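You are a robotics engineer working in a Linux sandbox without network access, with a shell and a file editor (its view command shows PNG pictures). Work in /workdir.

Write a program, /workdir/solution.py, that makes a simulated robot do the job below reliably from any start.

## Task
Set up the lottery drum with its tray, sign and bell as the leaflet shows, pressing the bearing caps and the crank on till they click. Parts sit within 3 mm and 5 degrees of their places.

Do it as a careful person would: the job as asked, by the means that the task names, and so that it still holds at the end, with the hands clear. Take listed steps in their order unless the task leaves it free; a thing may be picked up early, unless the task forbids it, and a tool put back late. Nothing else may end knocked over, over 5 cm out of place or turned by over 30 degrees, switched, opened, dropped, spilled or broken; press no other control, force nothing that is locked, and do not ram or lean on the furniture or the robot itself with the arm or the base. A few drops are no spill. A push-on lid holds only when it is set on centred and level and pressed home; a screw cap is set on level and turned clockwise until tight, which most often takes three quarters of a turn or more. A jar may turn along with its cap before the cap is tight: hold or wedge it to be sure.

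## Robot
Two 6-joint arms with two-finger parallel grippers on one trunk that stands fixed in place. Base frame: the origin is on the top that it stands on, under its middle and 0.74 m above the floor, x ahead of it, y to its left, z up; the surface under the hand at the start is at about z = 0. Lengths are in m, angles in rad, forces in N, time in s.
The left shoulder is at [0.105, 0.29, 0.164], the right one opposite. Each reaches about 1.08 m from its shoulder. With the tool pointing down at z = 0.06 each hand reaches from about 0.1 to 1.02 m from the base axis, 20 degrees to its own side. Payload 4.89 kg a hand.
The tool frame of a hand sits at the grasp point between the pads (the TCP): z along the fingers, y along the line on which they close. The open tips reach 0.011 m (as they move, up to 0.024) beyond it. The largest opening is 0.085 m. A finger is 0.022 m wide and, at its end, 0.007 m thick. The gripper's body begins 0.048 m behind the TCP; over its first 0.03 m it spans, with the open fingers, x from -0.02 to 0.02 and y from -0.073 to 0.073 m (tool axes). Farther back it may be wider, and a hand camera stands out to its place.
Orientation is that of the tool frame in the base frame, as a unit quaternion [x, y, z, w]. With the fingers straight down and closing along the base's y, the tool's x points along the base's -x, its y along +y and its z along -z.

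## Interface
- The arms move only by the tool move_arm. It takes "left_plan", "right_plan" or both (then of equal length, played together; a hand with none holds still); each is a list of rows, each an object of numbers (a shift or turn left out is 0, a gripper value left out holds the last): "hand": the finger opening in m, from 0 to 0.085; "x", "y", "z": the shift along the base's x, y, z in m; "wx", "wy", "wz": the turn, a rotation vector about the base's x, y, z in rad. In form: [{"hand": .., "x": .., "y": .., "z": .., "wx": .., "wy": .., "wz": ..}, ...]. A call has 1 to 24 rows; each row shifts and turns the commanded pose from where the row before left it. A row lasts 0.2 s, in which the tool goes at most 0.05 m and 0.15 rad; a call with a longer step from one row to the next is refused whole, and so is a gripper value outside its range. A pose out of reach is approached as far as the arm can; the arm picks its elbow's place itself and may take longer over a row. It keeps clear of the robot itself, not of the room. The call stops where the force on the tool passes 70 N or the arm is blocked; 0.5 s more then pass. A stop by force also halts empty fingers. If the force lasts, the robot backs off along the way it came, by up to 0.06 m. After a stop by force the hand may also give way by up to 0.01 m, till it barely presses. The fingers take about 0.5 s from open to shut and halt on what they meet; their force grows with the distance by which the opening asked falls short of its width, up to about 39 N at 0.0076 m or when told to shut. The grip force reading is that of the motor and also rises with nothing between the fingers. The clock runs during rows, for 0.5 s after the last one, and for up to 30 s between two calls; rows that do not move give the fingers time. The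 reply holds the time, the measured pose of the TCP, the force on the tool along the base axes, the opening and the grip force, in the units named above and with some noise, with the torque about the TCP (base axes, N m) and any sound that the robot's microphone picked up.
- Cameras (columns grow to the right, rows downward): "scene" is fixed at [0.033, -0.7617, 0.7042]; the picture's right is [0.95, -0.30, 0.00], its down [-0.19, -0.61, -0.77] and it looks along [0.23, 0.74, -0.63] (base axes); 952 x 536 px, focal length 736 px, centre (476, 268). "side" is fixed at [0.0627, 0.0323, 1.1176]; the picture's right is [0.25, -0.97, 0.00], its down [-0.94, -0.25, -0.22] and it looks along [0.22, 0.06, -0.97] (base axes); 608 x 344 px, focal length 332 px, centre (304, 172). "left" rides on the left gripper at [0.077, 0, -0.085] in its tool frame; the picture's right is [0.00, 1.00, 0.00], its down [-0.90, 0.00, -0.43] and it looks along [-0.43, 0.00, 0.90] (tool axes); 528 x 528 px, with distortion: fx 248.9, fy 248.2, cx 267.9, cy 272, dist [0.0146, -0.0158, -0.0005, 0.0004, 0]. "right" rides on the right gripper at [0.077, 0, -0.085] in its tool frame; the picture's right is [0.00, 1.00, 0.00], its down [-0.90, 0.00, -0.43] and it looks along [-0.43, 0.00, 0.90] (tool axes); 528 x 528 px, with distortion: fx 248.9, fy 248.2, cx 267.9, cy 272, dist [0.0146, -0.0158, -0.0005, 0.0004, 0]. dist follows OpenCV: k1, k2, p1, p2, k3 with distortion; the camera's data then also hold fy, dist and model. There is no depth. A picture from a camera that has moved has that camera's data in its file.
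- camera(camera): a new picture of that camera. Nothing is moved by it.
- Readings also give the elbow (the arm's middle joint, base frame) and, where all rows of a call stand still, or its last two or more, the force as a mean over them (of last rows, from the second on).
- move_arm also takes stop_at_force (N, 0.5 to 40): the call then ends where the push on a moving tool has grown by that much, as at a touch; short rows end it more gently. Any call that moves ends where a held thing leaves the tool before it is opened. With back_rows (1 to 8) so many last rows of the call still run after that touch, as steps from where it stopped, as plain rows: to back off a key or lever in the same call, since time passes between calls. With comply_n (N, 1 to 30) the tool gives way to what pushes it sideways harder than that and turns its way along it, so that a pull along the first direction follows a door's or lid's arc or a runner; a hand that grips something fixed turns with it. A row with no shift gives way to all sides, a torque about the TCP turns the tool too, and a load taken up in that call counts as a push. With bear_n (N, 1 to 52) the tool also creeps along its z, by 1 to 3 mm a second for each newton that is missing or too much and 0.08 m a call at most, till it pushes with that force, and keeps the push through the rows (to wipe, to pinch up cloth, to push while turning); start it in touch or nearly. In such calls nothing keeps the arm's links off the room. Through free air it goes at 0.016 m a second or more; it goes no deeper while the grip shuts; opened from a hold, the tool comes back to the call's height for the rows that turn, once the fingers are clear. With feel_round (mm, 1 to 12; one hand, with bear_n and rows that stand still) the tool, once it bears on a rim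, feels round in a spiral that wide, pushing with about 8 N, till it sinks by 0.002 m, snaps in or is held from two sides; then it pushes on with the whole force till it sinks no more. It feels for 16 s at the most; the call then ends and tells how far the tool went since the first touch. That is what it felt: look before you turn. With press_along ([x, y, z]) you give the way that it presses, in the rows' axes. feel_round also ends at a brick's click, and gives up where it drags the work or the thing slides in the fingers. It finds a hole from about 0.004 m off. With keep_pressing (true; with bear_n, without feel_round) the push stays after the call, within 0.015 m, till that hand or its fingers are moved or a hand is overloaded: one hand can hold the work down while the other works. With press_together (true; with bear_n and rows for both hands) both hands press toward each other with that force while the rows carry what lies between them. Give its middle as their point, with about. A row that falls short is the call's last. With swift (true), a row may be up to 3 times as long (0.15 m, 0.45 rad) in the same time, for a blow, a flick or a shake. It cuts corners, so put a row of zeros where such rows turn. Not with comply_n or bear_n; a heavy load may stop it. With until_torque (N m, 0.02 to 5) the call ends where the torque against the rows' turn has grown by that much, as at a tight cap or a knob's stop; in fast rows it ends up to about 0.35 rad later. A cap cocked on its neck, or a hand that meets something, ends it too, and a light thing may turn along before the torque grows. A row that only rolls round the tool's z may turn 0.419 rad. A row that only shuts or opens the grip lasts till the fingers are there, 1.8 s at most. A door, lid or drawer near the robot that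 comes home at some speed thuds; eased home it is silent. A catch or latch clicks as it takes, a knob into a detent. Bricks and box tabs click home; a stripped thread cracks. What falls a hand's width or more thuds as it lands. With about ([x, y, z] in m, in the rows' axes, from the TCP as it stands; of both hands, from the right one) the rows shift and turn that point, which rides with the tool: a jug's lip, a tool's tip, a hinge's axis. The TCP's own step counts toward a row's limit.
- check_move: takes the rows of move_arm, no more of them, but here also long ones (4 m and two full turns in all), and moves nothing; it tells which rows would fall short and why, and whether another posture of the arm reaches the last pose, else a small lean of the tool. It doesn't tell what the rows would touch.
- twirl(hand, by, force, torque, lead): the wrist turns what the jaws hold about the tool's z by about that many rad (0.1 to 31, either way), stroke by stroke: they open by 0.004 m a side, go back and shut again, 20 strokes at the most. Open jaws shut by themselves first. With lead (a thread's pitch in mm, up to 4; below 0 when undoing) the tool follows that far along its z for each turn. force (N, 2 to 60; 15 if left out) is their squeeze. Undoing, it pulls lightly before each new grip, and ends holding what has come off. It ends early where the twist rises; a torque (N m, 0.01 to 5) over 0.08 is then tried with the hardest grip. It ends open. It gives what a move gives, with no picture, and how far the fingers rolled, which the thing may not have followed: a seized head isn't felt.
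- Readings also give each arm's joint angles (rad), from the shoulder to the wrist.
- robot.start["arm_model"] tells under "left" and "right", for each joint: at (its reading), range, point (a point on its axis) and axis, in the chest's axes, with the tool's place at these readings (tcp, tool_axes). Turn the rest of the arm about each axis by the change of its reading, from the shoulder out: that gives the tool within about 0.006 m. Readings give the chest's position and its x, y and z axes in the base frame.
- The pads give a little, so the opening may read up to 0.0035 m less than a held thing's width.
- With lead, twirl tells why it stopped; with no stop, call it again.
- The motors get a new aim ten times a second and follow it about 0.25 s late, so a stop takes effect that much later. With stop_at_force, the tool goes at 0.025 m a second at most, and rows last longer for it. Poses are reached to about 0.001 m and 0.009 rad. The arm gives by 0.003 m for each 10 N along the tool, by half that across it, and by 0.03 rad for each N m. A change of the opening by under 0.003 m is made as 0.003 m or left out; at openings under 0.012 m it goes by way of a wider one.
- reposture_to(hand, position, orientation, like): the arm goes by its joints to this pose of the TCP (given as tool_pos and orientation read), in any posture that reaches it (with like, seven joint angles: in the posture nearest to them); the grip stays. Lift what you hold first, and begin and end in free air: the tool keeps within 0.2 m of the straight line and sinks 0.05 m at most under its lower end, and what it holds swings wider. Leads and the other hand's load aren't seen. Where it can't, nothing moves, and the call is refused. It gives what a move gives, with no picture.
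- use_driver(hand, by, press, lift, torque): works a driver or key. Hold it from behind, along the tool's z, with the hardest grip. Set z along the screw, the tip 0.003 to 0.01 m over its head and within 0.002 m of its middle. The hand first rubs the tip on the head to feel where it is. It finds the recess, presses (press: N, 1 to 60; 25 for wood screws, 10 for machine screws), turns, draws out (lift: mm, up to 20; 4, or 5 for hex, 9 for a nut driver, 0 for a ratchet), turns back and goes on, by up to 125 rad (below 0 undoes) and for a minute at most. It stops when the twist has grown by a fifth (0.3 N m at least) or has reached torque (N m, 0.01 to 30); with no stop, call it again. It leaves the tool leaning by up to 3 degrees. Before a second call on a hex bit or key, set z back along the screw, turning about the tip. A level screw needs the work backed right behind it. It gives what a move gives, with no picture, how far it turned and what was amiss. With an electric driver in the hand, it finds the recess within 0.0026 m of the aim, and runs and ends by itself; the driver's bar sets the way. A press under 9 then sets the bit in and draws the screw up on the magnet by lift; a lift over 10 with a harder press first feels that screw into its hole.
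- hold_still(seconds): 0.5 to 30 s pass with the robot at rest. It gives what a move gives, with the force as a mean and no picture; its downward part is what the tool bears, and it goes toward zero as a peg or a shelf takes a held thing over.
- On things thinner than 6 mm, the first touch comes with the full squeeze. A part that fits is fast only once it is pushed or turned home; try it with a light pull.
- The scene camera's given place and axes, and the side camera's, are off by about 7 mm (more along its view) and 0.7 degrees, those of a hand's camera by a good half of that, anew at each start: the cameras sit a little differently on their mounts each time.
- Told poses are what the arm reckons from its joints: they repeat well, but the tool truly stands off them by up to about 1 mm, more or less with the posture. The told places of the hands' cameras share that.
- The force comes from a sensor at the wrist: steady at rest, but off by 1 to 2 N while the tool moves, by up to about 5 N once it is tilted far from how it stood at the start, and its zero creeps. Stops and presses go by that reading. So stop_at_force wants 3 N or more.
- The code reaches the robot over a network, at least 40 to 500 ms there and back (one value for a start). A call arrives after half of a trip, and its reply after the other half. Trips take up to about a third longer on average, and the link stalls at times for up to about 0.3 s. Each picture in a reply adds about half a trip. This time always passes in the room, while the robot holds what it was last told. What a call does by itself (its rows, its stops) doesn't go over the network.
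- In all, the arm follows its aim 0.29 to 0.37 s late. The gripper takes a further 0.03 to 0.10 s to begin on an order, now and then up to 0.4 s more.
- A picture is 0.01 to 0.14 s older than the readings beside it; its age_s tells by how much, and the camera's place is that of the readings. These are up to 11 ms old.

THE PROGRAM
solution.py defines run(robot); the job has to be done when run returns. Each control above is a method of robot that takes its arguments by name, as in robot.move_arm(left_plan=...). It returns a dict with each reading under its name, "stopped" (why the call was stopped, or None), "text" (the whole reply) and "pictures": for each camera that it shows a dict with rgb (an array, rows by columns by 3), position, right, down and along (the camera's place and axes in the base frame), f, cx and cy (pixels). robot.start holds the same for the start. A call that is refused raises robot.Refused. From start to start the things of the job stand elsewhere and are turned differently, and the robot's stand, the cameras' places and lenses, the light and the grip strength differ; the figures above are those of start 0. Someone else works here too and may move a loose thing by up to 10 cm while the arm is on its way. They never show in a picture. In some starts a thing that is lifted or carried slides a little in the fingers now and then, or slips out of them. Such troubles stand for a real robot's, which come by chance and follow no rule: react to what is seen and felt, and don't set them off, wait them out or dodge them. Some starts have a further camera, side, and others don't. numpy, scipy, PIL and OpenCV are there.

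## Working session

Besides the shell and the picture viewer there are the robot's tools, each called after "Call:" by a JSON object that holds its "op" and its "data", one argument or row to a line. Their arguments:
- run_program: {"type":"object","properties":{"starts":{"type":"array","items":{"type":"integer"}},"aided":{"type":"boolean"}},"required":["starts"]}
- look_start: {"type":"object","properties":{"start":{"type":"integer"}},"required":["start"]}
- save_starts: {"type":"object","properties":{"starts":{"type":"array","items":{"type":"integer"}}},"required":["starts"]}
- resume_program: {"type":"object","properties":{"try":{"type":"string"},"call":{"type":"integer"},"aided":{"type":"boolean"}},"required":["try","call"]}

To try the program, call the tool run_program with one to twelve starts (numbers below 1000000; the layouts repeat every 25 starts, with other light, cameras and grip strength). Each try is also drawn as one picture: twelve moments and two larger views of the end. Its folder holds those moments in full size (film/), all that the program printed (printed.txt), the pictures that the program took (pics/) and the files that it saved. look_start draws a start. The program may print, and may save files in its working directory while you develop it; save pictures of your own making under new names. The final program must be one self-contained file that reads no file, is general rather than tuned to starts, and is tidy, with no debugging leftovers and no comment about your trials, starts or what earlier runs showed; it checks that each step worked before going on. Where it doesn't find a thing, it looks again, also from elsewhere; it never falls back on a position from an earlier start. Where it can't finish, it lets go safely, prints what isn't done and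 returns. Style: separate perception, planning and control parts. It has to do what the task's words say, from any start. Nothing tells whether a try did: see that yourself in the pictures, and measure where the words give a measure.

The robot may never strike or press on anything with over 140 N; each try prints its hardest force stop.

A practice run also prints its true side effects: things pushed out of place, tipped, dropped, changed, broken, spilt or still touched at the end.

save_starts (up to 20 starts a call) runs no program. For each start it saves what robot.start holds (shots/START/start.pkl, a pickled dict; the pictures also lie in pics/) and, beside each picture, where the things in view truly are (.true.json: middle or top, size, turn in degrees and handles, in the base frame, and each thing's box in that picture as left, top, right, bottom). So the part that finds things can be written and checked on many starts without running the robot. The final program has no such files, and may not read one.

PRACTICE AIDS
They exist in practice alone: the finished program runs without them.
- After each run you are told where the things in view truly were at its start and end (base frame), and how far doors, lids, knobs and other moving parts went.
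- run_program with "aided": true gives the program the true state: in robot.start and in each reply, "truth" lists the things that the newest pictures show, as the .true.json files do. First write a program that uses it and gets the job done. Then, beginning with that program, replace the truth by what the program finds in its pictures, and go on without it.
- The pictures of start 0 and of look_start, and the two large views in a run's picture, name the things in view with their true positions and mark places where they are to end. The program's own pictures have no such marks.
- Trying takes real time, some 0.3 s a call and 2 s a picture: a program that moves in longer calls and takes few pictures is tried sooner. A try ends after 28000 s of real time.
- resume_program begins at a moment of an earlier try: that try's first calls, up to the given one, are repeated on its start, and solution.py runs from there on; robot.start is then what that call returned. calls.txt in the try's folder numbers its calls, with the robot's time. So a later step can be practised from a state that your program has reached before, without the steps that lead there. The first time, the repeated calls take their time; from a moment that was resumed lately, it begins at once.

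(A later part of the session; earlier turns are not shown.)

```bash
cd /workdir && cat src/d_perception.py
```

```text
# =============================================================================
# Perception
# =============================================================================

# Ranges of redness, yellowness and log brightness, all relative to the table's top.
COLOURS = {
    "black": ((-0.07, 0.06), (-0.09, 0.06), (-9.0, -0.62)),
    "brown": ((0.09, 0.30), (0.02, 0.22), (-2.1, -0.4)),
    "wood": ((0.035, 0.19), (0.09, 0.33), (-1.5, 0.2)),
    "gold": ((0.03, 0.22), (0.20, 0.50), (-1.6, 0.2)),
    "red": ((0.21, 1.00), (-0.10, 0.13), (-2.0, 0.0)),
    "rack": ((0.01, 0.11), (0.02, 0.14), (-2.1, -0.7)),
    "card": ((0.025, 0.30), (0.02, 0.30), (-1.3, 0.1)),
    "handle": ((0.05, 0.28), (0.00, 0.18), (-2.6, -0.8)),
}
SOFTNESS = (0.012, 0.012, 0.12)


def _tones(light):
    """Redness, yellowness and log brightness of each pixel, taking the bright grey in the picture as white."""
    samples = light[::4, ::4].reshape(-1, 3) + 1e-4
    logs = np.log(samples)
    casts, cast = logs[:, ::2] - logs[:, 1:2], np.zeros(2)
    bright = logs[:, 1] > np.percentile(logs[:, 1], 55)
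    for radius in (0.6, 0.4, 0.2, 0.15):
        offset = np.linalg.norm(casts - cast, axis=1)
        grey = bright & (offset <= max(radius, np.percentile(offset[bright], 3)))
        cast = np.median(casts[grey], axis=0)
    levels = (cv2.GaussianBlur(light, (0, 0), 0.6) / np.median(samples[grey], axis=0)) ** (1 / 2.2) + 0.04
    total = levels.sum(axis=2)
    return np.dstack([(levels[..., 0] - levels[..., 1]) / total, (levels[..., 1] - levels[..., 2]) / total, np.log(total / 3)])


class View:
    """One picture of a hand's camera, with what the robot itself hides in it."""

    def __init__(self, picture, mount, bodies, balls):
        axes = Rotation.from_matrix(np.c_[picture["right"], picture["down"], picture["along"]]).as_matrix()
        self.told, self.mount = frame(axes, picture["position"]), mount
        self.focal = np.array([picture["f"], picture.get("fy", picture["f"])])
        self.middle = np.array([picture["cx"], picture["cy"]])
        self.lens = np.array(picture.get("dist", np.zeros(5)), float)
        self.light = (picture["rgb"].astype(np.float32) / 255) ** 2.2
        self.tones = _tones(self.light)
        self.size = np.array(self.light.shape[1::-1])
        self.bodies, self.balls = bodies, balls
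        self._maps, self._blocked = {}, None

    @property
    def pose(self):
        return self.told @ self.mount

    @property
    def eye(self):
        return self.pose[:3, 3]

    def project(self, points):
        """Pixels of points; those that the lens does not take in land far outside."""
        local = place(inverse(self.pose), points)
        flat = np.clip(local[..., :2] / np.maximum(local[..., 2:], 1e-4), -1.6, 1.6)
        x, y = flat[..., 0], flat[..., 1]
        k1, k2, p1, p2, _ = self.lens
        square = np.minimum(x * x + y * y, 2.4)
        bent = flat * (1 + square * (k1 + square * k2))[..., None]
        bent += np.stack([2 * p1 * x * y + p2 * (square + 2 * x * x), p1 * (square + 2 * y * y) + 2 * p2 * x * y], axis=-1)
        return bent * self.focal + self.middle

    def colour(self, name):
        """How well each pixel matches a colour, from 0 to 1."""
        if name not in self._maps:
            low, high = np.array(COLOURS[name], np.float32).T
            inside = np.minimum(self.tones - low, high - self.tones) / np.array(SOFTNESS, np.float32)
            self._maps[name] = np.clip(0.5 + 0.35 * inside.min(axis=2), 0, 1)
        return self._maps[name]

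    def read(self, image, pixels):
        column, row = np.moveaxis(np.clip(np.rint(pixels), 0, self.size - 1).astype(int), -1, 0)
        return image[row, column]

    def framed(self, pixels):
        return np.all((pixels > 4) & (pixels < self.size - 5), axis=-1)

    def behind_robot(self, points):
        """Which points have a part of the robot between them and the camera."""
        eye, sights = self.eye, points - self.eye
        hidden = np.zeros(len(points), bool)
        for shape, pose in self.bodies:
            into = inverse(pose)
            hidden |= shape.hides(place(into, points), place(into, eye))
        centres, radii = self.balls
        shares = np.clip(sights @ (centres - eye).T / (sights ** 2).sum(axis=1)[:, None], 0, 1)
        return hidden | (np.linalg.norm(eye + shares[..., None] * sights[:, None] - centres, axis=2) < radii).any(axis=1)

    def open(self, pixels):
        """Which pixels show the room, not the robot."""
        if self._blocked is None:
            grid = np.stack(np.meshgrid(*(np.arange(2, size, 6.0) for size in self.size)), axis=-1)
            rays = np.dstack([(grid - self.middle) / self.focal, np.ones(grid.shape[:2])]) @ self.pose[:3, :3].T
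            lengths = np.minimum(1.0, (self.eye[2] - 0.01) / np.maximum(-rays[..., 2:], 1e-6))
            hidden = self.behind_robot((self.eye + rays * lengths).reshape(-1, 3)).reshape(grid.shape[:2])
            blocked = cv2.resize(hidden.astype(np.uint8), tuple(self.size), interpolation=cv2.INTER_NEAREST)
            near = cv2.dilate(blocked, np.ones((29, 29), np.uint8)) & (self.colour("black") > 0.5)
            _, labels = cv2.connectedComponents(near | blocked)
            self._blocked = cv2.dilate(np.isin(labels, labels[blocked > 0]).astype(np.uint8), np.ones((7, 7), np.uint8)) > 0
        return self.framed(pixels) & ~self.read(self._blocked, pixels)


def _behind(view, points, others):
    """Which points have one of some things, given as shapes and poses, between them and the camera."""
    hidden = np.zeros(len(points), bool)
    for shape, pose in others:
        into = inverse(pose)
        hidden |= shape.hides(place(into, points), place(into, view.eye))
    return hidden


def _edges_in(view, shape, pose):
    """The shape's edge points that face the camera: their indices, pixels, outward directions, and which are outline."""
    sights = unit(place(inverse(pose), view.eye) - shape.edge_points)
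    front = [(normals * sights).sum(axis=1) > 0.0 for normals in shape.edge_faces]
    rim = front[0] != front[1]
    picked = np.flatnonzero(rim | (front[0] & ~shape.edge_rounded))
    local = shape.edge_points[picked]
    outward = shape.edge_faces[0][picked] + shape.edge_faces[1][picked]
    pixels, along, out = view.project(place(pose, local + MM * np.array([0 * local, shape.edge_ways[picked], outward])))
    across = unit(along - pixels)[:, ::-1] * (1, -1)
    across *= np.where((across * (out - pixels)).sum(axis=1) < 0, -1, 1)[:, None]
    return picked, pixels, across, rim[picked]


class Edges:
    """The edge points of a shape that a view shows, each with the steps in brightness found across it."""

    def __init__(self, view, shape, pose, others, reach, held=False):
        picked, pixels, across, rim = _edges_in(view, shape, pose)
        points = place(pose, shape.edge_points[picked])
        seen = view.framed(pixels) & ~shape.hides(shape.edge_points[picked], place(inverse(pose), view.eye))
        picked, pixels, across, rim, points = (a[seen] for a in (picked, pixels, across, rim, points))
        side = (across @ view.pose[:3, :2].T) * np.linalg.norm(points - view.eye, axis=1)[:, None] * 2.5 / view.focal[0]
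        beside = np.vstack([points - side, points + side])
        hidden = _behind(view, beside, others) | (view.behind_robot(beside) if held else ~view.open(view.project(beside)))
        seen = ~hidden.reshape(2, -1).any(axis=0)
        picked, pixels, across, rim = (a[seen] for a in (picked, pixels, across, rim))

        offsets = pixels[None] - pixels[:, None]
        apart = np.abs(np.einsum("ijk,ik->ij", offsets, across))
        aside = np.abs(np.einsum("ijk,ik->ij", offsets, across[:, ::-1] * (1, -1)))
        crowded = (apart > 0.7) & (apart < 3.0) & (aside < 4) & (np.abs(across @ across.T) > 0.93)
        kept = rim | ~(crowded & rim).any(axis=1)
        self.view, self.local, self.groups = view, shape.edge_points[picked[kept]], shape.edge_colours[picked[kept]]
        self.pixels, self.across, self.rim = pixels[kept], across[kept], rim[kept]
        self.weights = np.where(self.rim, 1.0, 0.6) * np.where((crowded & kept).any(axis=1)[kept], 0.3, 1.0)
        self.steps, self.strengths = self._scan(reach) if kept.any() else np.zeros((2, 0, 3))

    def _scan(self, reach):
        """The three strongest steps across each edge point: how far out they lie and how strong they are."""
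        places = np.arange(-reach - 1.5, reach + 1.6, 0.5)
        lines = self.pixels[:, None] + places[:, None] * self.across[:, None]
        profile = 0
        for aside in (-1.5, -0.5, 0.5, 1.5):
            spots = (lines + aside * (self.across[:, ::-1] * (1, -1))[:, None]).astype(np.float32)
            profile = profile + cv2.remap(self.view.light, spots[..., 0], spots[..., 1], cv2.INTER_CUBIC) / 4
        slope = np.linalg.norm(profile[:, 4:] - profile[:, :-4], axis=2)
        level = np.linalg.norm(profile[:, 4:] + profile[:, :-4], axis=2)[:, 1:-1] + 0.03
        before, here, after = slope[:, :-2], slope[:, 1:-1], slope[:, 2:]
        strength = np.where((here > before) & (here >= after), here / level, 0.0)
        spot = places[3:-3] + 0.25 * (before - after) / np.minimum(before - 2 * here + after, -1e-9)
        best = np.argsort(-strength, axis=1)[:, :3]
        return np.take_along_axis(spot, best, axis=1), np.take_along_axis(strength, best, axis=1)

    def match(self, pose, spread):
        """For the shape at a pose: how far each point is from its likeliest step, and how well that fits."""
        moved = ((self.view.project(place(pose, self.local)) - self.pixels) * self.across).sum(axis=1)
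        misses = self.steps - moved[:, None]
        fits = np.clip((self.strengths - 0.03) / 0.17, 0, 1) / (1 + (misses / spread) ** 2) ** 2
        best, rows = fits.argmax(axis=1), np.arange(len(fits))
        return misses[rows, best], fits[rows, best]

    def slopes(self, pose, axes):
        """How each point moves across its edge with a shift and turn in some axes."""
        points = place(pose, self.local)
        here = self.view.project(points)
        gradient = np.stack([((self.view.project(points + 1e-5 * way) - here) * self.across).sum(axis=1) / 1e-5
                             for way in axes[:3, :3].T], axis=1)
        return np.c_[gradient, np.cross(place(inverse(axes), points), gradient)]


# How far a pose may be off in a fit: its shift, then its turn.
FIXED = 1e-6
LYING = np.array([15 * MM, 15 * MM, FIXED, FIXED, FIXED, 12 * DEG])
SEATED = np.array([1.5 * MM] * 3 + [1.5 * DEG] * 3)
IN_PADS = np.array([2 * MM, FIXED, 5 * MM, FIXED, 3 * DEG, FIXED])
MOUNT_SPREAD = np.array([4 * MM] * 3 + [0.5 * DEG] * 3)


def fit(shape, pose, views, others=(), spread=LYING, axes=None, reaches=(7, 4, 2.5), held=False, calibrate=False):
    """Moves a shape's pose, within the spread of a shift and turn in some axes, until its edges lie on the pictures'.

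    With calibrate, the mount of the views' camera is corrected as well.
    """
    axes = shift(*place(pose, shape.centre)) if axes is None else axes
    count = 12 if calibrate else 6
    prior = np.diag(1 / np.r_[spread, MOUNT_SPREAD][:count] ** 2)
    state, start = np.zeros(count), pose
    for reach in reaches:
        sets = [edges for view in views for edges in [Edges(view, shape, pose, others, reach, held)] if len(edges.local) > 3]
        for width in np.array([0.6, 0.45, 0.35, 0.3]) * reach:
            matrix, vector = prior.copy(), -prior @ state
            for edges in sets:
                misses, fits = edges.match(pose, width)
                slopes = edges.slopes(pose, axes)
                if calibrate:
                    slopes = np.c_[slopes, -edges.slopes(pose, edges.view.pose)]
                weights = fits * edges.weights * min(1.0, 60 / len(fits)) / (0.5 * width) ** 2
                matrix += slopes.T @ (slopes * weights[:, None])
                vector += slopes.T @ (misses * weights)
            step = np.linalg.solve(matrix, vector)
            state += step
            pose = axes @ twist(state[:6]) @ inverse(axes) @ start
            if calibrate:
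                views[0].mount[:] = views[0].mount @ twist(step[6:])
    return pose


def _mean_of_groups(values, groups):
    """A mean in which each group of points counts about the same, and how much there was to go by."""
    parts = [(values[groups == name].mean(), min((groups == name).sum() / 12, 1.0)) for name in set(groups)]
    weight = sum(share for _, share in parts)
    return sum(value * share for value, share in parts) / max(weight, 1e-9), weight


def likeness(shape, pose, views, others=(), held=False):
    """How well pictures show a shape at a pose, from 0 to 1, and the largest share of it that one of them takes in."""
    scores, weights, largest = [], [], 0.0
    for view in views:
        eye = place(inverse(pose), view.eye)
        facing = (shape.skin_normals * unit(eye - shape.skin)).sum(axis=1) > 0.25
        facing &= np.isin(shape.skin_colours, list(COLOURS))
        facing[facing] = ~shape.hides(shape.skin[facing] + 0.1 * MM * shape.skin_normals[facing], eye)
        points, names = place(pose, shape.skin[facing]), shape.skin_colours[facing]
        pixels = view.project(points)
        seen = (view.framed(pixels) & ~view.behind_robot(points)) if held else view.open(pixels)
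        seen[seen] = ~_behind(view, points[seen], others)
        edges = Edges(view, shape, pose, others, 2.5, held) if seen.sum() > 4 else None
        if edges is None or len(edges.local) < 5:
            continue
        matches = np.zeros(len(points))
        for name in set(names):
            matches[names == name] = view.read(view.colour(name), pixels[names == name])
        colour, _ = _mean_of_groups(matches[seen], names[seen])
        counted = edges.rim | (edges.groups == "")
        support, _ = _mean_of_groups(edges.match(pose, 2.0)[1][counted], edges.groups[counted])
        scores.append(np.sqrt((0.1 + 0.9 * colour) * support ** 1.5))
        weights.append(seen.mean() ** 2 / np.linalg.norm(eye - shape.centre))
        largest = max(largest, seen.mean())
    return (np.average(scores, weights=weights) if scores else 0.0), largest


# A patch of the table: the pose of its middle, and how far it reaches along that pose's x and y.
Area = namedtuple("Area", "middle reach")


def grid_of(area, step):
    xs, ys = (np.arange(-reach, reach + step / 2, step) for reach in area.reach)
    return place(area.middle, xs[:, None, None] * X + ys[:, None] * Y)


def _colourful(shape, height, views, grid, step, others, count):
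    """The points of a grid at which the pictures show most of a shape's colours."""
    points, total, weight = grid.reshape(-1, 3) + height * Z, 0.0, 0.15
    for view in views:
        pixels = view.project(points)
        found = np.max([view.read(view.colour(name), pixels) for name in set(shape.skin_colours) & set(COLOURS)], axis=0)
        seen = view.open(pixels)
        seen[seen & (found > 0.1)] = ~_behind(view, points[seen & (found > 0.1)], others)
        total, weight = total + found * seen, weight + seen
    evidence, size = (total / weight).reshape(grid.shape[:2]), 0.45 * shape.radius / step
    evidence = cv2.GaussianBlur(evidence, (0, 0), size) - 0.7 * cv2.GaussianBlur(evidence, (0, 0), 3 * size)
    peaks = (evidence == cv2.dilate(evidence, np.ones((5, 5)))) & (evidence > 0.03)
    return grid[peaks][np.argsort(-evidence[peaks])[:count]]


def _contrasts(shape, pose, views, shifts):
    """For a pose under each of some shifts: how much more the shape's colours lie within its outline than around it."""
    total, weight = np.zeros(len(shifts)), 0.25
    for view in views:
        facing = (shape.skin_normals * unit(place(inverse(pose), view.eye) - shape.skin)).sum(axis=1) > 0.3
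        facing = np.flatnonzero(facing & np.isin(shape.skin_colours, list(COLOURS)))
        facing = facing[::max(1, len(facing) // 120)]
        picked, _, across, rim = _edges_in(view, shape, pose)
        rim = np.flatnonzero(rim & np.isin(shape.edge_colours[picked], list(COLOURS)))
        rim = rim[::max(1, len(rim) // 60)]
        margin = np.clip(0.12 * shape.radius * view.focal[0] / np.linalg.norm(place(pose, shape.centre) - view.eye), 2.5, 9)
        means = []
        for points, out, names in ((shape.skin[facing], 0.0, shape.skin_colours[facing]),
                                   (shape.edge_points[picked[rim]], margin * across[rim], shape.edge_colours[picked[rim]])):
            spots, found, counted = view.project(place(pose, points) + shifts[:, None]) + out, 0.0, 1e-6
            seen = view.open(spots)
            for name in set(names):
                own = names == name
                share = 1 / np.sqrt(own.sum())
                found = found + share * (view.read(view.colour(name), spots[:, own]) * seen[:, own]).sum(axis=1)
                counted = counted + share * seen[:, own].sum(axis=1)
            means.append((found / counted, seen.mean(axis=1) if len(names) else 0.0))
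        total += (means[0][0] - 0.8 * means[1][0]) * means[0][1] ** 2
        weight += means[0][1] ** 2
    return total / weight


def _best_views(views, shape, point, count):
    """The views that take in most of a shape at a point, from nearest."""
    around = point + 0.6 * shape.radius * np.vstack([np.zeros(3), X, -X, Y, -Y])
    worth = [view.open(view.project(around)).mean() ** 3 / np.linalg.norm(view.eye - point) for view in views]
    return [views[k] for k in np.argsort(worth)[::-1][:count] if worth[k] > 0.1]


def _scored(shape, pose, views, others):
    """Fits a rough pose in the views that show it best.  Gives its likeness and the fitted pose."""
    near = _best_views(views, shape, place(pose, shape.centre), 4)
    pixels = shape.radius * near[0].focal[0] / np.linalg.norm(near[0].eye - pose[:3, 3]) if near else 0
    pose = fit(shape, pose, near, others, reaches=(np.clip(0.2 * pixels, 5, 10), 4, 2.5))
    return likeness(shape, pose, near, others)[0], pose


def polish(shape, pose, views, others):
    """Fits a pose and poses around it, the half-turned one too, for as long as that improves the likeness."""
    best, step = _scored(shape, pose, views, others), max(4 * MM, shape.radius / 11)
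    for _ in range(4):
        score, pose = best
        changes = [shift(*step * way) for way in (X, -X, Y, -Y)] + [turn(np.pi * Z, pose[:3, 3])]
        changes += [turn(angle * DEG * Z, place(pose, shape.centre)) for angle in (-9, 9)]
        best = max([best] + [_scored(shape, change @ pose, views, others) for change in changes], key=first)
        if best[0] < score + 0.02:
            break
    return best


def _refined(shape, guesses, views, others, count):
    """Fits the most promising of some guessed poses.  Gives them best first, each with its likeness."""
    guesses, tried, found = sorted(guesses, key=first, reverse=True), [], []

    def beside(one, other):
        return np.linalg.norm(place(one, shape.centre) - place(other, shape.centre)) < shape.radius

    for contrast, pose in guesses:
        if contrast < max(0.12, 0.4 * guesses[0][0]) or len(tried) >= count:
            break
        close = [old for old in tried if beside(old, pose)]
        if len(close) < max(4, count // 3) and not any(gap(old, pose)[1] < 25 * DEG for old in close):
            tried.append(pose)
            found.append(_scored(shape, pose, views, others))
    found.sort(key=first, reverse=True)
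    for index, (score, pose) in enumerate(found):
        if index == 0 or (score > 0.6 * found[0][0] and sum(beside(pose, other) for _, other in found[:index]) < 2):
            found[index] = max(found[index], polish(shape, pose, views, others), key=first)
    return sorted(found, key=first, reverse=True)


def search(shape, rests, turns, views, area, others=(), floor=lambda points: 0 * points[..., 0], seeds=8):
    """Likely poses of a shape that rests in an area, best first, each with its likeness."""
    step = max(6 * MM, shape.radius / 6)
    grid = grid_of(area, step)
    grid[..., 2] = floor(grid)
    shifts = max(3 * MM, shape.radius / 9) * np.array([(i, j, 0) for i in range(-4, 5) for j in range(-4, 5)])
    guesses = []
    for seed in _colourful(shape, place(rests[0], shape.centre)[2], views, grid, step, others, seeds):
        near = _best_views(views, shape, seed + place(rests[0], shape.centre), 3)
        for rest, angle in itertools.product(rests, turns) if near else []:
            pose = shift(*seed) @ turn(angle * Z) @ rest
            contrasts = _contrasts(shape, pose, near, shifts)
            guesses.append((contrasts.max(), shift(*shifts[contrasts.argmax()]) @ pose))
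    found = _refined(shape, guesses, views, others, seeds + 2 * len(rests))
    return [(score, pose) for score, pose in found if room_among(place(pose, shape.probes), others).min() > -6 * MM]


def search_leaflet(views):
    """The likeliest pose of the leaflet, which stands beyond the kit and faces the robot, with its likeness."""
    middle = shift(0.6, 0.05)
    shifts, guesses = grid_of(Area(np.eye(4), (0.14, 0.36)), 8 * MM).reshape(-1, 3), []
    for angle in np.arange(-20, 21, 4) * DEG:
        contrasts = _contrasts(LEAFLET, middle @ turn(angle * Z), views, shifts)
        guesses.append((contrasts.max(), shift(*shifts[contrasts.argmax()]) @ middle @ turn(angle * Z)))
    return (_refined(LEAFLET, guesses, views, (), 1) or [(0.0, None)])[0]


def walls_around(leaflet, views):
    """The planes of the wall behind the leaflet and of the one at the table's left edge, where a dark gap shows it."""
    along, out = np.arange(-0.55, 0.05, 0.015), np.arange(0.45, 0.9, 0.003)
    best, left = 0.1, leaflet @ shift(y=0.52)
    for angle in np.arange(-2, 2.1, 0.5) * DEG:
        axes = leaflet @ turn(angle * Z)
        points = place(axes, along[:, None, None] * X + out[:, None] * Y)
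        total, count = 0.0, 0.0
        for view in views:
            pixels = view.project(points)
            level, seen = view.read(view.tones[..., 2], pixels), view.open(pixels)
            seen = seen[:, :-4] & seen[:, 4:]
            total = total + (np.clip(level[:, :-4] - level[:, 4:], -0.1, 0.4) * seen).sum(axis=0)
            count = count + seen.sum(axis=0)
        steps = total / np.maximum(count, len(along) / 2)
        if steps.max() > best:
            best, left = steps.max(), axes @ shift(y=out[steps.argmax() + 2])
    return [-inverse(leaflet @ shift(x=0.09))[0], -inverse(left)[1]]


def search_roll(shape, pose, views, others, span):
    """Turns a shape about its own x axis, by at most a span, to where the pictures show it best."""
    spread = np.array([0.7 * MM, 0.5 * MM, 0.3 * MM, 8 * DEG, 0.2 * DEG, 0.3 * DEG])
    found = []
    for angle in np.linspace(-span, span, 1 + 2 * int(span / (9 * DEG))):
        rolled = fit(shape, pose @ turn(angle * X), views, others, spread, axes=pose)
        found.append((likeness(shape, rolled, views, others)[0], rolled))
    return max(found, key=first)


def fit_in_hand(shape, tool, pose, view):
    """The pose of a held shape in the tool's frame, given that it can only slide and turn between the pads."""
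    fitted = fit(shape, tool @ pose, [view], spread=IN_PADS, axes=tool, held=True)
    return likeness(shape, fitted, [view], held=True)[0], inverse(tool) @ fitted


class Scene:
    """Where the things stand.  A part that sits on another moves with it."""

    def __init__(self):
        self.poses, self.holders, self.walls = {}, {}, []
        self.doubtful = set()

    def add(self, name, pose, holder=None):
        self.poses[name], self.holders[name] = pose, holder

    def remove(self, name):
        del self.poses[name], self.holders[name]

    def group(self, name):
        return [name] + [part for other, holder in self.holders.items() if holder == name for part in self.group(other)]

    def move(self, name, pose):
        change = pose @ inverse(self.poses[name])
        for other in self.group(name):
            self.poses[other] = change @ self.poses[other]

    def whole(self, name):
        """The shape of a thing together with all that sits on it."""
        group, into = self.group(name), inverse(self.poses[name])
        return joined(*[(kind_of(part).shape, into @ self.poses[part]) for part in group]) if group[1:] else kind_of(name).shape

    def floor(self, points):
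        """The height of what lies under some points: the table or the base."""
        if "base" not in self.poses:
            return 0 * points[..., 0]
        return BASE_TOP * MM * np.all(np.abs(place(inverse(self.poses["base"]), points)[..., :2]) < BASE.high[:2], axis=-1)

    def bodies(self, *left_out):
        return [(kind_of(name).shape, pose) for name, pose in self.poses.items() if name not in left_out]

    def seat(self, name):
        return self.poses["base"] @ STEPS[name].seat

    def roll_of(self, name):
        """How far the drum or the crank is turned about the axle from where the leaflet shows it."""
        relative = inverse(self.seat(name)) @ self.poses[name]
        return np.arctan2(relative[2, 1], relative[1, 1])
```

```bash
cd /workdir && cat src/e_planning.py
```

```text
# =============================================================================
# Planning
# =============================================================================

FAR = 0.04            # clearances are not measured beyond this
TRAVEL_MARGIN = 0.02  # kept on the way from one place to another
WORK_MARGIN = 1.2 * MM
ARM_PADDING = 0.008
JOINT_LEVERS = np.array([0.6, 0.6, 0.45, 0.3, 0.3, 0.1])


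class Space:
    """What one arm has to stay clear of: table, walls, things, itself and, if its joints are given, the other arm."""

    def __init__(self, hand, walls=(), bodies=(), other_joints=None, other_opening=WIDEST, other_load=None, shunned=()):
        self.hand, self.shunned = hand, shunned
        self.planes = np.array([(0, 0, 1, 0)] + list(walls), float)
        tools, balls = forward(OTHER[hand], np.zeros(6) if other_joints is None else other_joints)
        counted = LINK_OF_BALL <= (1 if other_joints is None else len(LINKS))
        self.other_balls, self.other_radii = balls[0, counted], (BALL_RADII + BALL_MARGINS)[counted]
        bodies = list(bodies)
        if other_joints is not None:
            bodies.append((gripper(other_opening), tools[0]))
        if other_load is not None:
            bodies.append((other_load[0], tools[0] @ other_load[1]))
        self.bodies = [(shape, inverse(pose)) for shape, pose in bodies]

    def clearance(self, joints, opening, load=None, table=True):
        """The least room around arm, gripper and load, for each row of joint angles."""
        tools, balls = forward(self.hand, joints)
        probes = gripper(opening).probes
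        if load is not None:
            probes = np.vstack([probes, place(load[1], load[0].probes)])
        points = np.einsum("nij,mj->nmi", tools[:, :3, :3], probes) + tools[:, None, :3, 3]
        middle = probes.mean(axis=0)
        middles, spread = tools[:, :3, :3] @ middle + tools[:, :3, 3], np.linalg.norm(probes - middle, axis=1).max()
        moving = LINK_OF_BALL >= 3
        links, radii = balls[:, moving], BALL_RADII[moving] + ARM_PADDING

        room = np.full(len(tools), FAR)
        for posture in self.shunned:
            room[np.abs(np.atleast_2d(joints) - posture) @ JOINT_LEVERS < 0.05] = -FAR
        for plane in self.planes[0 if table else 1:]:
            room = np.min([room, (points @ plane[:3] + plane[3]).min(axis=1),
                           (links @ plane[:3] + plane[3] - radii).min(axis=1)], axis=0)
        for shape, into in self.bodies:
            rows = np.flatnonzero(shape.within(place(into, middles), spread + FAR))
            local = place(into, points[rows])
            near = shape.within(local, FAR)
            np.minimum.at(room, rows[near.nonzero()[0]], shape.distance(local[near]))
            local = place(into, links)
            near = shape.within(local, radii.max() + FAR)
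            np.minimum.at(room, near.nonzero()[0], shape.distance(local[near]) - radii[near.nonzero()[1]])

        own = np.isin(LINK_OF_BALL, (0, 1, 2, 3, 5))
        others = np.broadcast_to(self.other_balls, (len(tools),) + self.other_balls.shape)
        centres = np.concatenate([others, balls[:, own]], axis=1)
        sizes = np.r_[self.other_radii, (BALL_RADII + BALL_MARGINS)[own]]
        rows, picks = np.nonzero(np.linalg.norm(centres - middles[:, None], axis=2) < sizes + spread + FAR)
        np.minimum.at(room, rows, np.linalg.norm(points[rows] - centres[rows, picks, None], axis=2).min(axis=1) - sizes[picks])
        apart = np.linalg.norm(links[:, :, None] - self.other_balls, axis=3) - radii[:, None] - self.other_radii
        wrist, trunk = LINK_OF_BALL >= 6, LINK_OF_BALL <= 3
        folded = (np.linalg.norm(balls[:, wrist, None] - balls[:, None, trunk], axis=3)
                  - BALL_RADII[wrist, None] - BALL_RADII[trunk])
        return np.min([room, apart.min(axis=(1, 2)), folded.min(axis=(1, 2))], axis=0)

    def room_along(self, poses, opening, load=None):
        """The least clearance over some poses of the tool; negative where one is out of reach."""
        path = reach_all(self.hand, poses)
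        return -1.0 if path is None else self.clearance(path, opening, load).min()


def between(start, end, step=0.01):
    """Evenly spaced poses on the straight way from one pose to another, both included."""
    way, spin = end[:3, 3] - start[:3, 3], rotation_between(start, end)
    count = max(1, int(np.ceil(max(np.linalg.norm(way), 0.15 * np.linalg.norm(spin)) / step - 1e-6)))
    return [shift(*way * share) @ turn(spin * share, start[:3, 3]) @ start for share in np.linspace(0, 1, count + 1)]


def reach_all(hand, poses):
    """Joint angles for a run of poses, or None unless the arm can go through them without a flip."""
    path = [joints_for(hand, pose) for pose in poses]
    if any(joints is None for joints in path) or np.abs(np.diff(path, axis=0)).max(initial=0) > 1.0:
        return None


def _sweep(start, end):
    return np.linspace(start, end, 2 + int(np.abs(end - start) @ JOINT_LEVERS / 0.025))


def _rise(space, joints, opening, load):
    """The way straight up from a posture, as far as it is free: joint angles, heights and clearances."""
    pose, path = forward(space.hand, joints)[0][0], [joints]
    for up in np.arange(0.01, 0.46 - pose[2, 3], 0.01):
        joints = joints_for(space.hand, shift(z=up) @ pose)
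        if joints is None or np.abs(joints - path[-1]).max() > 0.5:
            break
        path.append(joints)
    room = space.clearance(path, opening, load)
    free = np.logical_and.accumulate(room >= min(room[0] - 1.5 * MM, 4 * MM))
    end = 1 + np.flatnonzero(free & (room >= min(room[free].max() - MM, TRAVEL_MARGIN)))[-1]
    return np.array(path[:end]), pose[2, 3] + 0.01 * np.arange(end), room[:end]


def _detour(free_part, start, goal):
    """Grows a tree of free moves from each end until they meet.  Gives the corners of the way, or None."""
    random, trees = np.random.default_rng(0), ([[start]], [[goal]])
    for turn_number in range(240):
        target = start + random.uniform() * (goal - start) + random.normal(size=6) * (0.4, 0.3, 0.4, 0.4, 0.3, 0.9)
        target, ends = np.clip(target, JOINT_LOW, JOINT_HIGH), []
        for tree in trees[::1 if turn_number % 2 else -1]:
            branch = min(tree, key=lambda way: np.abs(way[-1] - target) @ JOINT_LEVERS)
            reached = free_part(branch[-1], target)
            tree.append(branch + [reached])
            ends.append(reached)
            target = reached
        if np.array_equal(*ends):
            way, corners = trees[0][-1] + trees[1][-1][-2::-1], [0]
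            while corners[-1] < len(way) - 1:
                corners.append(next(k for k in range(len(way) - 1, corners[-1], -1) if k == corners[-1] + 1
                                    or np.array_equal(free_part(way[corners[-1]], way[k]), way[k])))
            return [way[k] for k in corners]
    return None


def plan_route(space, start, goal, opening, load=None, lowest=0.0):
    """A free way in joint angles: up, across and down.  Gives the tool's poses and their clearances, or None."""
    rises = [_rise(space, joints, opening, load) for joints in (start, goal)]
    lowest = max(lowest, min(heights[0] for _, heights, _ in rises))
    for extra, search in ((0, False), (0.03, False), (0.07, False), (0.12, False), (0.2, False), (0.06, True)):
        tops = [min(np.searchsorted(heights, lowest + extra - 5 * MM), len(heights) - 1) for _, heights, _ in rises]
        up, down = (path[:top + 1] for (path, _, _), top in zip(rises, tops))
        floor = min(lowest, *(heights[top] for (_, heights, _), top in zip(rises, tops))) - 0.025
        margin = TRAVEL_MARGIN
        if search:
            margin = min(0.6 * margin, *(room[top] - 1.5 * MM for (_, _, room), top in zip(rises, tops)))

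        def free_part(a, b):
            sweep = _sweep(a, b)
            free = (space.clearance(sweep, opening, load) >= margin) & (forward(space.hand, sweep)[0][:, 2, 3] >= floor)
            return b if free.all() else sweep[max(np.argmin(free) - 2, 0)]

        corners = [up[-1], down[-1]]
        if free_part(*corners) is not corners[1]:
            corners = _detour(free_part, *corners) if search else None
        if corners is not None:
            path = np.vstack([up[:-1]] + [_sweep(a, b)[:-1] for a, b in zip(corners, corners[1:])] + [down[::-1]])
            return forward(space.hand, path)[0], space.clearance(path, opening, load)
    return None


def parks(space):
    """Free joint angles, high over the table, where an arm can wait."""
    options = np.array([(pan, lift, bend, lift + bend, np.pi / 2, 0.0)
                        for lift, bend in ((-0.25, 1.4), (0.0, 1.05)) for pan in (-0.85, -0.45, 0.0, 0.45, 0.95)])
    return options[space.clearance(options, WIDEST) > TRAVEL_MARGIN]


def plan_park(hand, options, work, opening, other_opening=WIDEST):
    """Of the other arm's options, the first that leaves this hand's work most room; and that room."""
    best = None, -1.0
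    for option in options:
        room = Space(hand, other_joints=option, other_opening=other_opening).clearance(work, opening, table=False).min()
        if room > best[1] + 3 * MM:
            best = option, room
        if room >= FAR:
            break
    return best


def rank_poses(space, poses, costs, now, opening, load=None, margin=0.6 * TRAVEL_MARGIN):
    """The free ones of some poses of the tool, each with its cost, which counts the way there and the lack of room."""
    options = [(joints, pose, cost) for pose, cost in zip(poses, costs)
               for joints in [joints_for(space.hand, pose)] if joints is not None]
    rooms = space.clearance([option[0] for option in options], opening, load) if options else []
    return [(cost + 0.15 * np.abs(joints - now).max() + 2 * (1 - room / FAR) + 0.3 * strain(joints), pose)
            for (joints, pose, cost), room in zip(options, rooms) if room > margin]


def looks_at(point, height, bodies, earlier=()):
    """Poses of the tool at a height whose camera takes in a point, and their costs.

    Upright ones cost least; those cost more that have something in the way or repeat an earlier eye's direction.
    """
    poses, costs = [], []
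    tilts = np.array([(0, 0, 0), (0, 20, 0), (0, -20, 0), (25, 0, 0), (-25, 0, 0), (0, 40, 0), (0, -40, 0)]) * DEG
    for bearing, tilt, aside in itertools.product(np.arange(12) * 30 * DEG, tilts, (0.0, 0.07)):
        pose = shift(*point) @ turn(bearing * Z) @ turn(tilt) @ DOWN @ shift(x=-aside)
        pose = backed_off(pose, (pose[2, 3] - height) / pose[2, 2])
        eye = place(pose, CAMERA[:3, 3])
        alike = max([unit(eye - point) @ unit(other - point) for other in earlier], default=0.0)
        poses.append(pose)
        costs.append(0.8 * np.linalg.norm(tilt) + 12 * max(alike - 0.86, 0))
    sights = np.linspace(point, [place(pose, CAMERA[:3, 3]) for pose in poses], 16)[2:]
    blocked = room_among(sights.reshape(-1, 3), bodies).reshape(14, -1).min(axis=0)
    return poses, np.array(costs) + 2 * np.clip(1 - blocked / 0.015, 0, 1.5)


Grasp = namedtuple("Grasp", "tool width cost")
Carry = namedtuple("Carry", "hand grasp opening target cost")
STEEPEST = 56 * DEG
RELEASE_GAP = 0.011


def grasps_of(grips):
    """All the tool's poses in a part's own frame that its grips allow."""
    grasps = []
    for grip in grips:
        across = Z if abs(grip.axis[2]) < 0.5 else X
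        for roll, closing in itertools.product(np.arange(24) * 15 * DEG, (grip.axis, -grip.axis)):
            along = turn(roll * grip.axis)[:3, :3] @ across
            for rank, depth in enumerate(grip.depths):
                origin = np.array(grip.point) * MM + (depth * MM - fingertip(grip.width * MM)) * along
                tool = frame(np.c_[np.cross(closing, along), closing, along], origin)
                grasps.append(Grasp(tool, grip.width * MM, grip.cost + 0.25 * rank))
    return grasps


def backed_off(tool, distance):
    return tool @ shift(z=-distance)


def strain(joints):
    """A cost that grows as joints come near their limits."""
    spare = np.minimum(joints - JOINT_LOW, JOINT_HIGH - joints)
    return np.maximum(1 - spare / 0.25, 0).sum()


def grasp_room(space, shape, pose, grasp, opening):
    """The clearance of a hand that comes to a part and shuts on it, or lets go of it and leaves."""
    tool = pose @ grasp.tool
    if shape.distance(place(grasp.tool, gripper(opening).probes)).min() < 2.5 * MM:
        return -1.0
    room = space.room_along([shift(z=up) @ tool for up in (0, 0.015, 0.04, 0.07, 0.1)], grasp.width)
    if room > WORK_MARGIN:
        room = min(room, space.room_along([backed_off(tool, back) for back in (0, 0.02, 0.04, 0.06)], opening))
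    return room


def work_of(hand, *tools):
    """The joint angles at and over some poses of the tool, which the other arm has to leave free."""
    poses = [shift(z=up) @ tool for tool in tools for up in (0, 0.06, 0.13, 0.2)]
    return np.array([joints for joints in (joints_for(hand, pose) for pose in poses) if joints is not None])


def room_between(hand, work, opening, options, other_opening=WIDEST):
    """How much room the best of the other arm's postures leaves this hand's work."""
    return plan_park(hand, options, work, opening, other_opening)[1]


def release_opening(grasp):
    return min(grasp.width + RELEASE_GAP, WIDEST)


def _effort(hand, tool):
    """What it costs a hand to work at a pose; infinite where that is too steep or out of reach."""
    joints = joints_for(hand, tool) if slant(tool) < STEEPEST else None
    return np.inf if joints is None else slant(tool) + 0.3 * strain(joints)


def plan_carry(spaces, kind, pose, targets, leads_on=lambda hand, target, tool: True):
    """The best hand, grasp and target for taking a part from its pose to one of the targets, or None."""
    options = []
    for grasp, hand in itertools.product(grasps_of(kind.grips), spaces):
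        pick = pose @ grasp.tool
        cost = grasp.cost + _effort(hand, pick) + 0.6 * abs(pick[1, 3] - ARM_FOOT[1] * MIRROR[hand][1])
        for target in targets if np.isfinite(cost) else []:
            total = cost + _effort(hand, target @ grasp.tool) + 0.05 * gap(pose, target)[1]
            options += [Carry(hand, grasp, min(grasp.width + spare, WIDEST), target, total + extra)
                        for spare, extra in ((0.02, 0), (RELEASE_GAP, 0.3)) if np.isfinite(total)]
    waiting = {hand: parks(space) for hand, space in spaces.items()}
    known, best = {}, None

    def room_at(where, option, opening):
        key = (option.hand, id(where), id(option.grasp), opening)
        if key not in known:
            known[key] = grasp_room(spaces[option.hand], kind.shape, where, option.grasp, opening)
        return known[key]

    for option in sorted(options, key=lambda option: option.cost):
        if best is not None and option.cost > best.cost - 0.15:
            break
        hand, tools = option.hand, (pose @ option.grasp.tool, option.target @ option.grasp.tool)
        room = room_at(pose, option, option.opening)
        if room > WORK_MARGIN:
            room = min(room, room_at(option.target, option, release_opening(option.grasp)))
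        cost = option.cost + 1.2 * max(1 - room / (6 * MM), 0)
        if room > WORK_MARGIN and (best is None or cost < best.cost):
            room = min(room_between(hand, work_of(hand, tool), option.opening, waiting[OTHER[hand]]) for tool in tools)
            cost += 1.0 - room / FAR
            if room > 5 * MM and (best is None or cost < best.cost) and leads_on(hand, option.target, tools[1]):
                best = option._replace(cost=cost)
    return best


def plan_put(space, load, targets, leads_on=lambda hand, target, tool: True):
    """The best of some targets for a part that is already in the hand, or None."""
    grasp, options = load.grasp._replace(tool=inverse(load.pose)), []
    for target in targets:
        cost = _effort(space.hand, target @ grasp.tool)
        room = grasp_room(space, load.shape, target, grasp, release_opening(grasp)) if np.isfinite(cost) else -1.0
        if room > -MM:
            options.append((cost + 1.2 * max(1 - room / (6 * MM), 0) + 0.3 * gap(target, load.target)[1], target))
    return next((target for _, target in sorted(options, key=first)
                 if leads_on(space.hand, target, target @ grasp.tool)), None)


def free_stops(kind, points, bodies):
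    """For each of the few roomiest of some points on the table: the poses in which a part can be set down there."""
    room = room_among(points + 0.01 * Z, bodies)
    worth = np.minimum(room, 0.11) - 0.15 * np.linalg.norm(points - 0.36 * X, axis=1)
    worth[room < kind.shape.radius + 0.02] = -np.inf
    for _ in range(4):
        if np.isfinite(worth.max()):
            spot = points[worth.argmax()]
            worth[np.linalg.norm(points - spot, axis=1) < 0.12] = -np.inf
            yield [shift(*spot) @ turn(angle * Z) @ rest for angle in np.arange(8) * 45 * DEG for rest in kind.rests]


def plan_relay(spaces, kind, pose, targets, stops, leads_on):
    """A carry to a stop on the table from which the part can be taken on to one of the targets, or None."""
    known = {}

    def goes_on(hand, stop, tool):
        if id(stop) not in known:
            known[id(stop)] = stop, plan_carry(spaces, kind, stop, targets, leads_on)
        return known[id(stop)][1] is not None

    return next(filter(None, (plan_carry(spaces, kind, pose, here, goes_on) for here in stops)), None)


def cap_presses(seat, outward):
    """Poses of the shut hand with its fingertips on a cap, on the side away from the drum, and their costs."""
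    tip = seat @ turn(-90 * DEG * Z) @ shift(5 * MM * outward, 0, CAP.high[2] + MM)
    options = [(tip @ turn(roll * X) @ turn(2 * DEG * outward * Y) @ DOWN @ shift(z=-fingertip(0)) @ flip, 4 * abs(roll))
               for roll in np.array([0, 10, -10, 20, -20]) * DEG for flip in (SAME, HALF_TURN)]
    return zip(*options)


BACKING_GAP = 0.012


def backings(space, base):
    """Free poses of the shut hand with the edge of its fingertips just behind the axle's short end, best first."""
    end, options = base @ shift(DRUM.low[0] - MM, AXLE_Y * MM, AXLE_Z * MM), []
    for tilt, roll, flip in itertools.product((30, 42), (0, 20, -20, 40, -40, 55, -55), (SAME, HALF_TURN)):
        pose = end @ turn(roll * DEG * X) @ turn(-tilt * DEG * Y) @ DOWN @ shift(0.0112, 0, -fingertip(0)) @ flip
        aside = shift(*-BACKING_GAP * base[:3, 0]) @ pose
        if space.room_along([pose], 0) > 0 and space.room_along(between(aside, shift(z=0.12) @ aside, 0.03), 0) > 6 * MM:
            options.append((slant(pose) + 0.3 * strain(joints_for(space.hand, pose)), pose))
    return [pose for _, pose in sorted(options, key=first)]


def plan_backing(space, options, base, tool, opening):
    """The other hand's pose behind the axle that leaves this hand room to slide the crank on, or None."""
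    start = shift(*(STEPS["crank"].entry + 0.008) * base[:3, 0]) @ tool
    if space.room_along(between(start, shift(z=0.12) @ start, 0.03), opening) < 4 * MM:
        return None
    postures = [joints_for(OTHER[space.hand], pose) for pose in options]
    best, room = plan_park(space.hand, postures, work_of(space.hand, tool, start), opening, 0)
    return next((pose for pose, joints in zip(options, postures) if joints is best and room > 0.012), None)


Stroke = namedtuple("Stroke", "hand poses angle")
DRUM_GRIP = Grip((0, 0, 0), X, 54, (-45,), 0)


def plan_stroke(spaces, axle, angle):
    """A hand's poses for turning the mounted drum by an angle, or by as much of it as can be done; or None."""
    opening = DRUM_GRIP.width * MM + RELEASE_GAP
    uprights = [grasp.tool for grasp in grasps_of([DRUM_GRIP]) if slant(grasp.tool) < DEG]
    for part in (angle, angle / 2, angle / 3):
        for middle, upright, hand in itertools.product(np.array([0, 12, -12, 24, -24]) * DEG, uprights, spaces):
            poses = [axle @ turn((middle + part * share) * X) @ upright for share in np.linspace(-0.5, 0.5, 13)]
            ends = [backed_off(poses[0], 0.05), backed_off(poses[-1], 0.05)]
            way = [shift(z=0.06) @ ends[0], ends[0], *poses, ends[1], shift(z=0.06) @ ends[1]]
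            if (max(map(slant, poses)) < STEEPEST and spaces[hand].room_along(way, opening) > 4 * MM
                    and room_between(hand, reach_all(hand, way), opening, parks(spaces[OTHER[hand]])) > 0.02):
                return Stroke(hand, poses, part)
    return None
```

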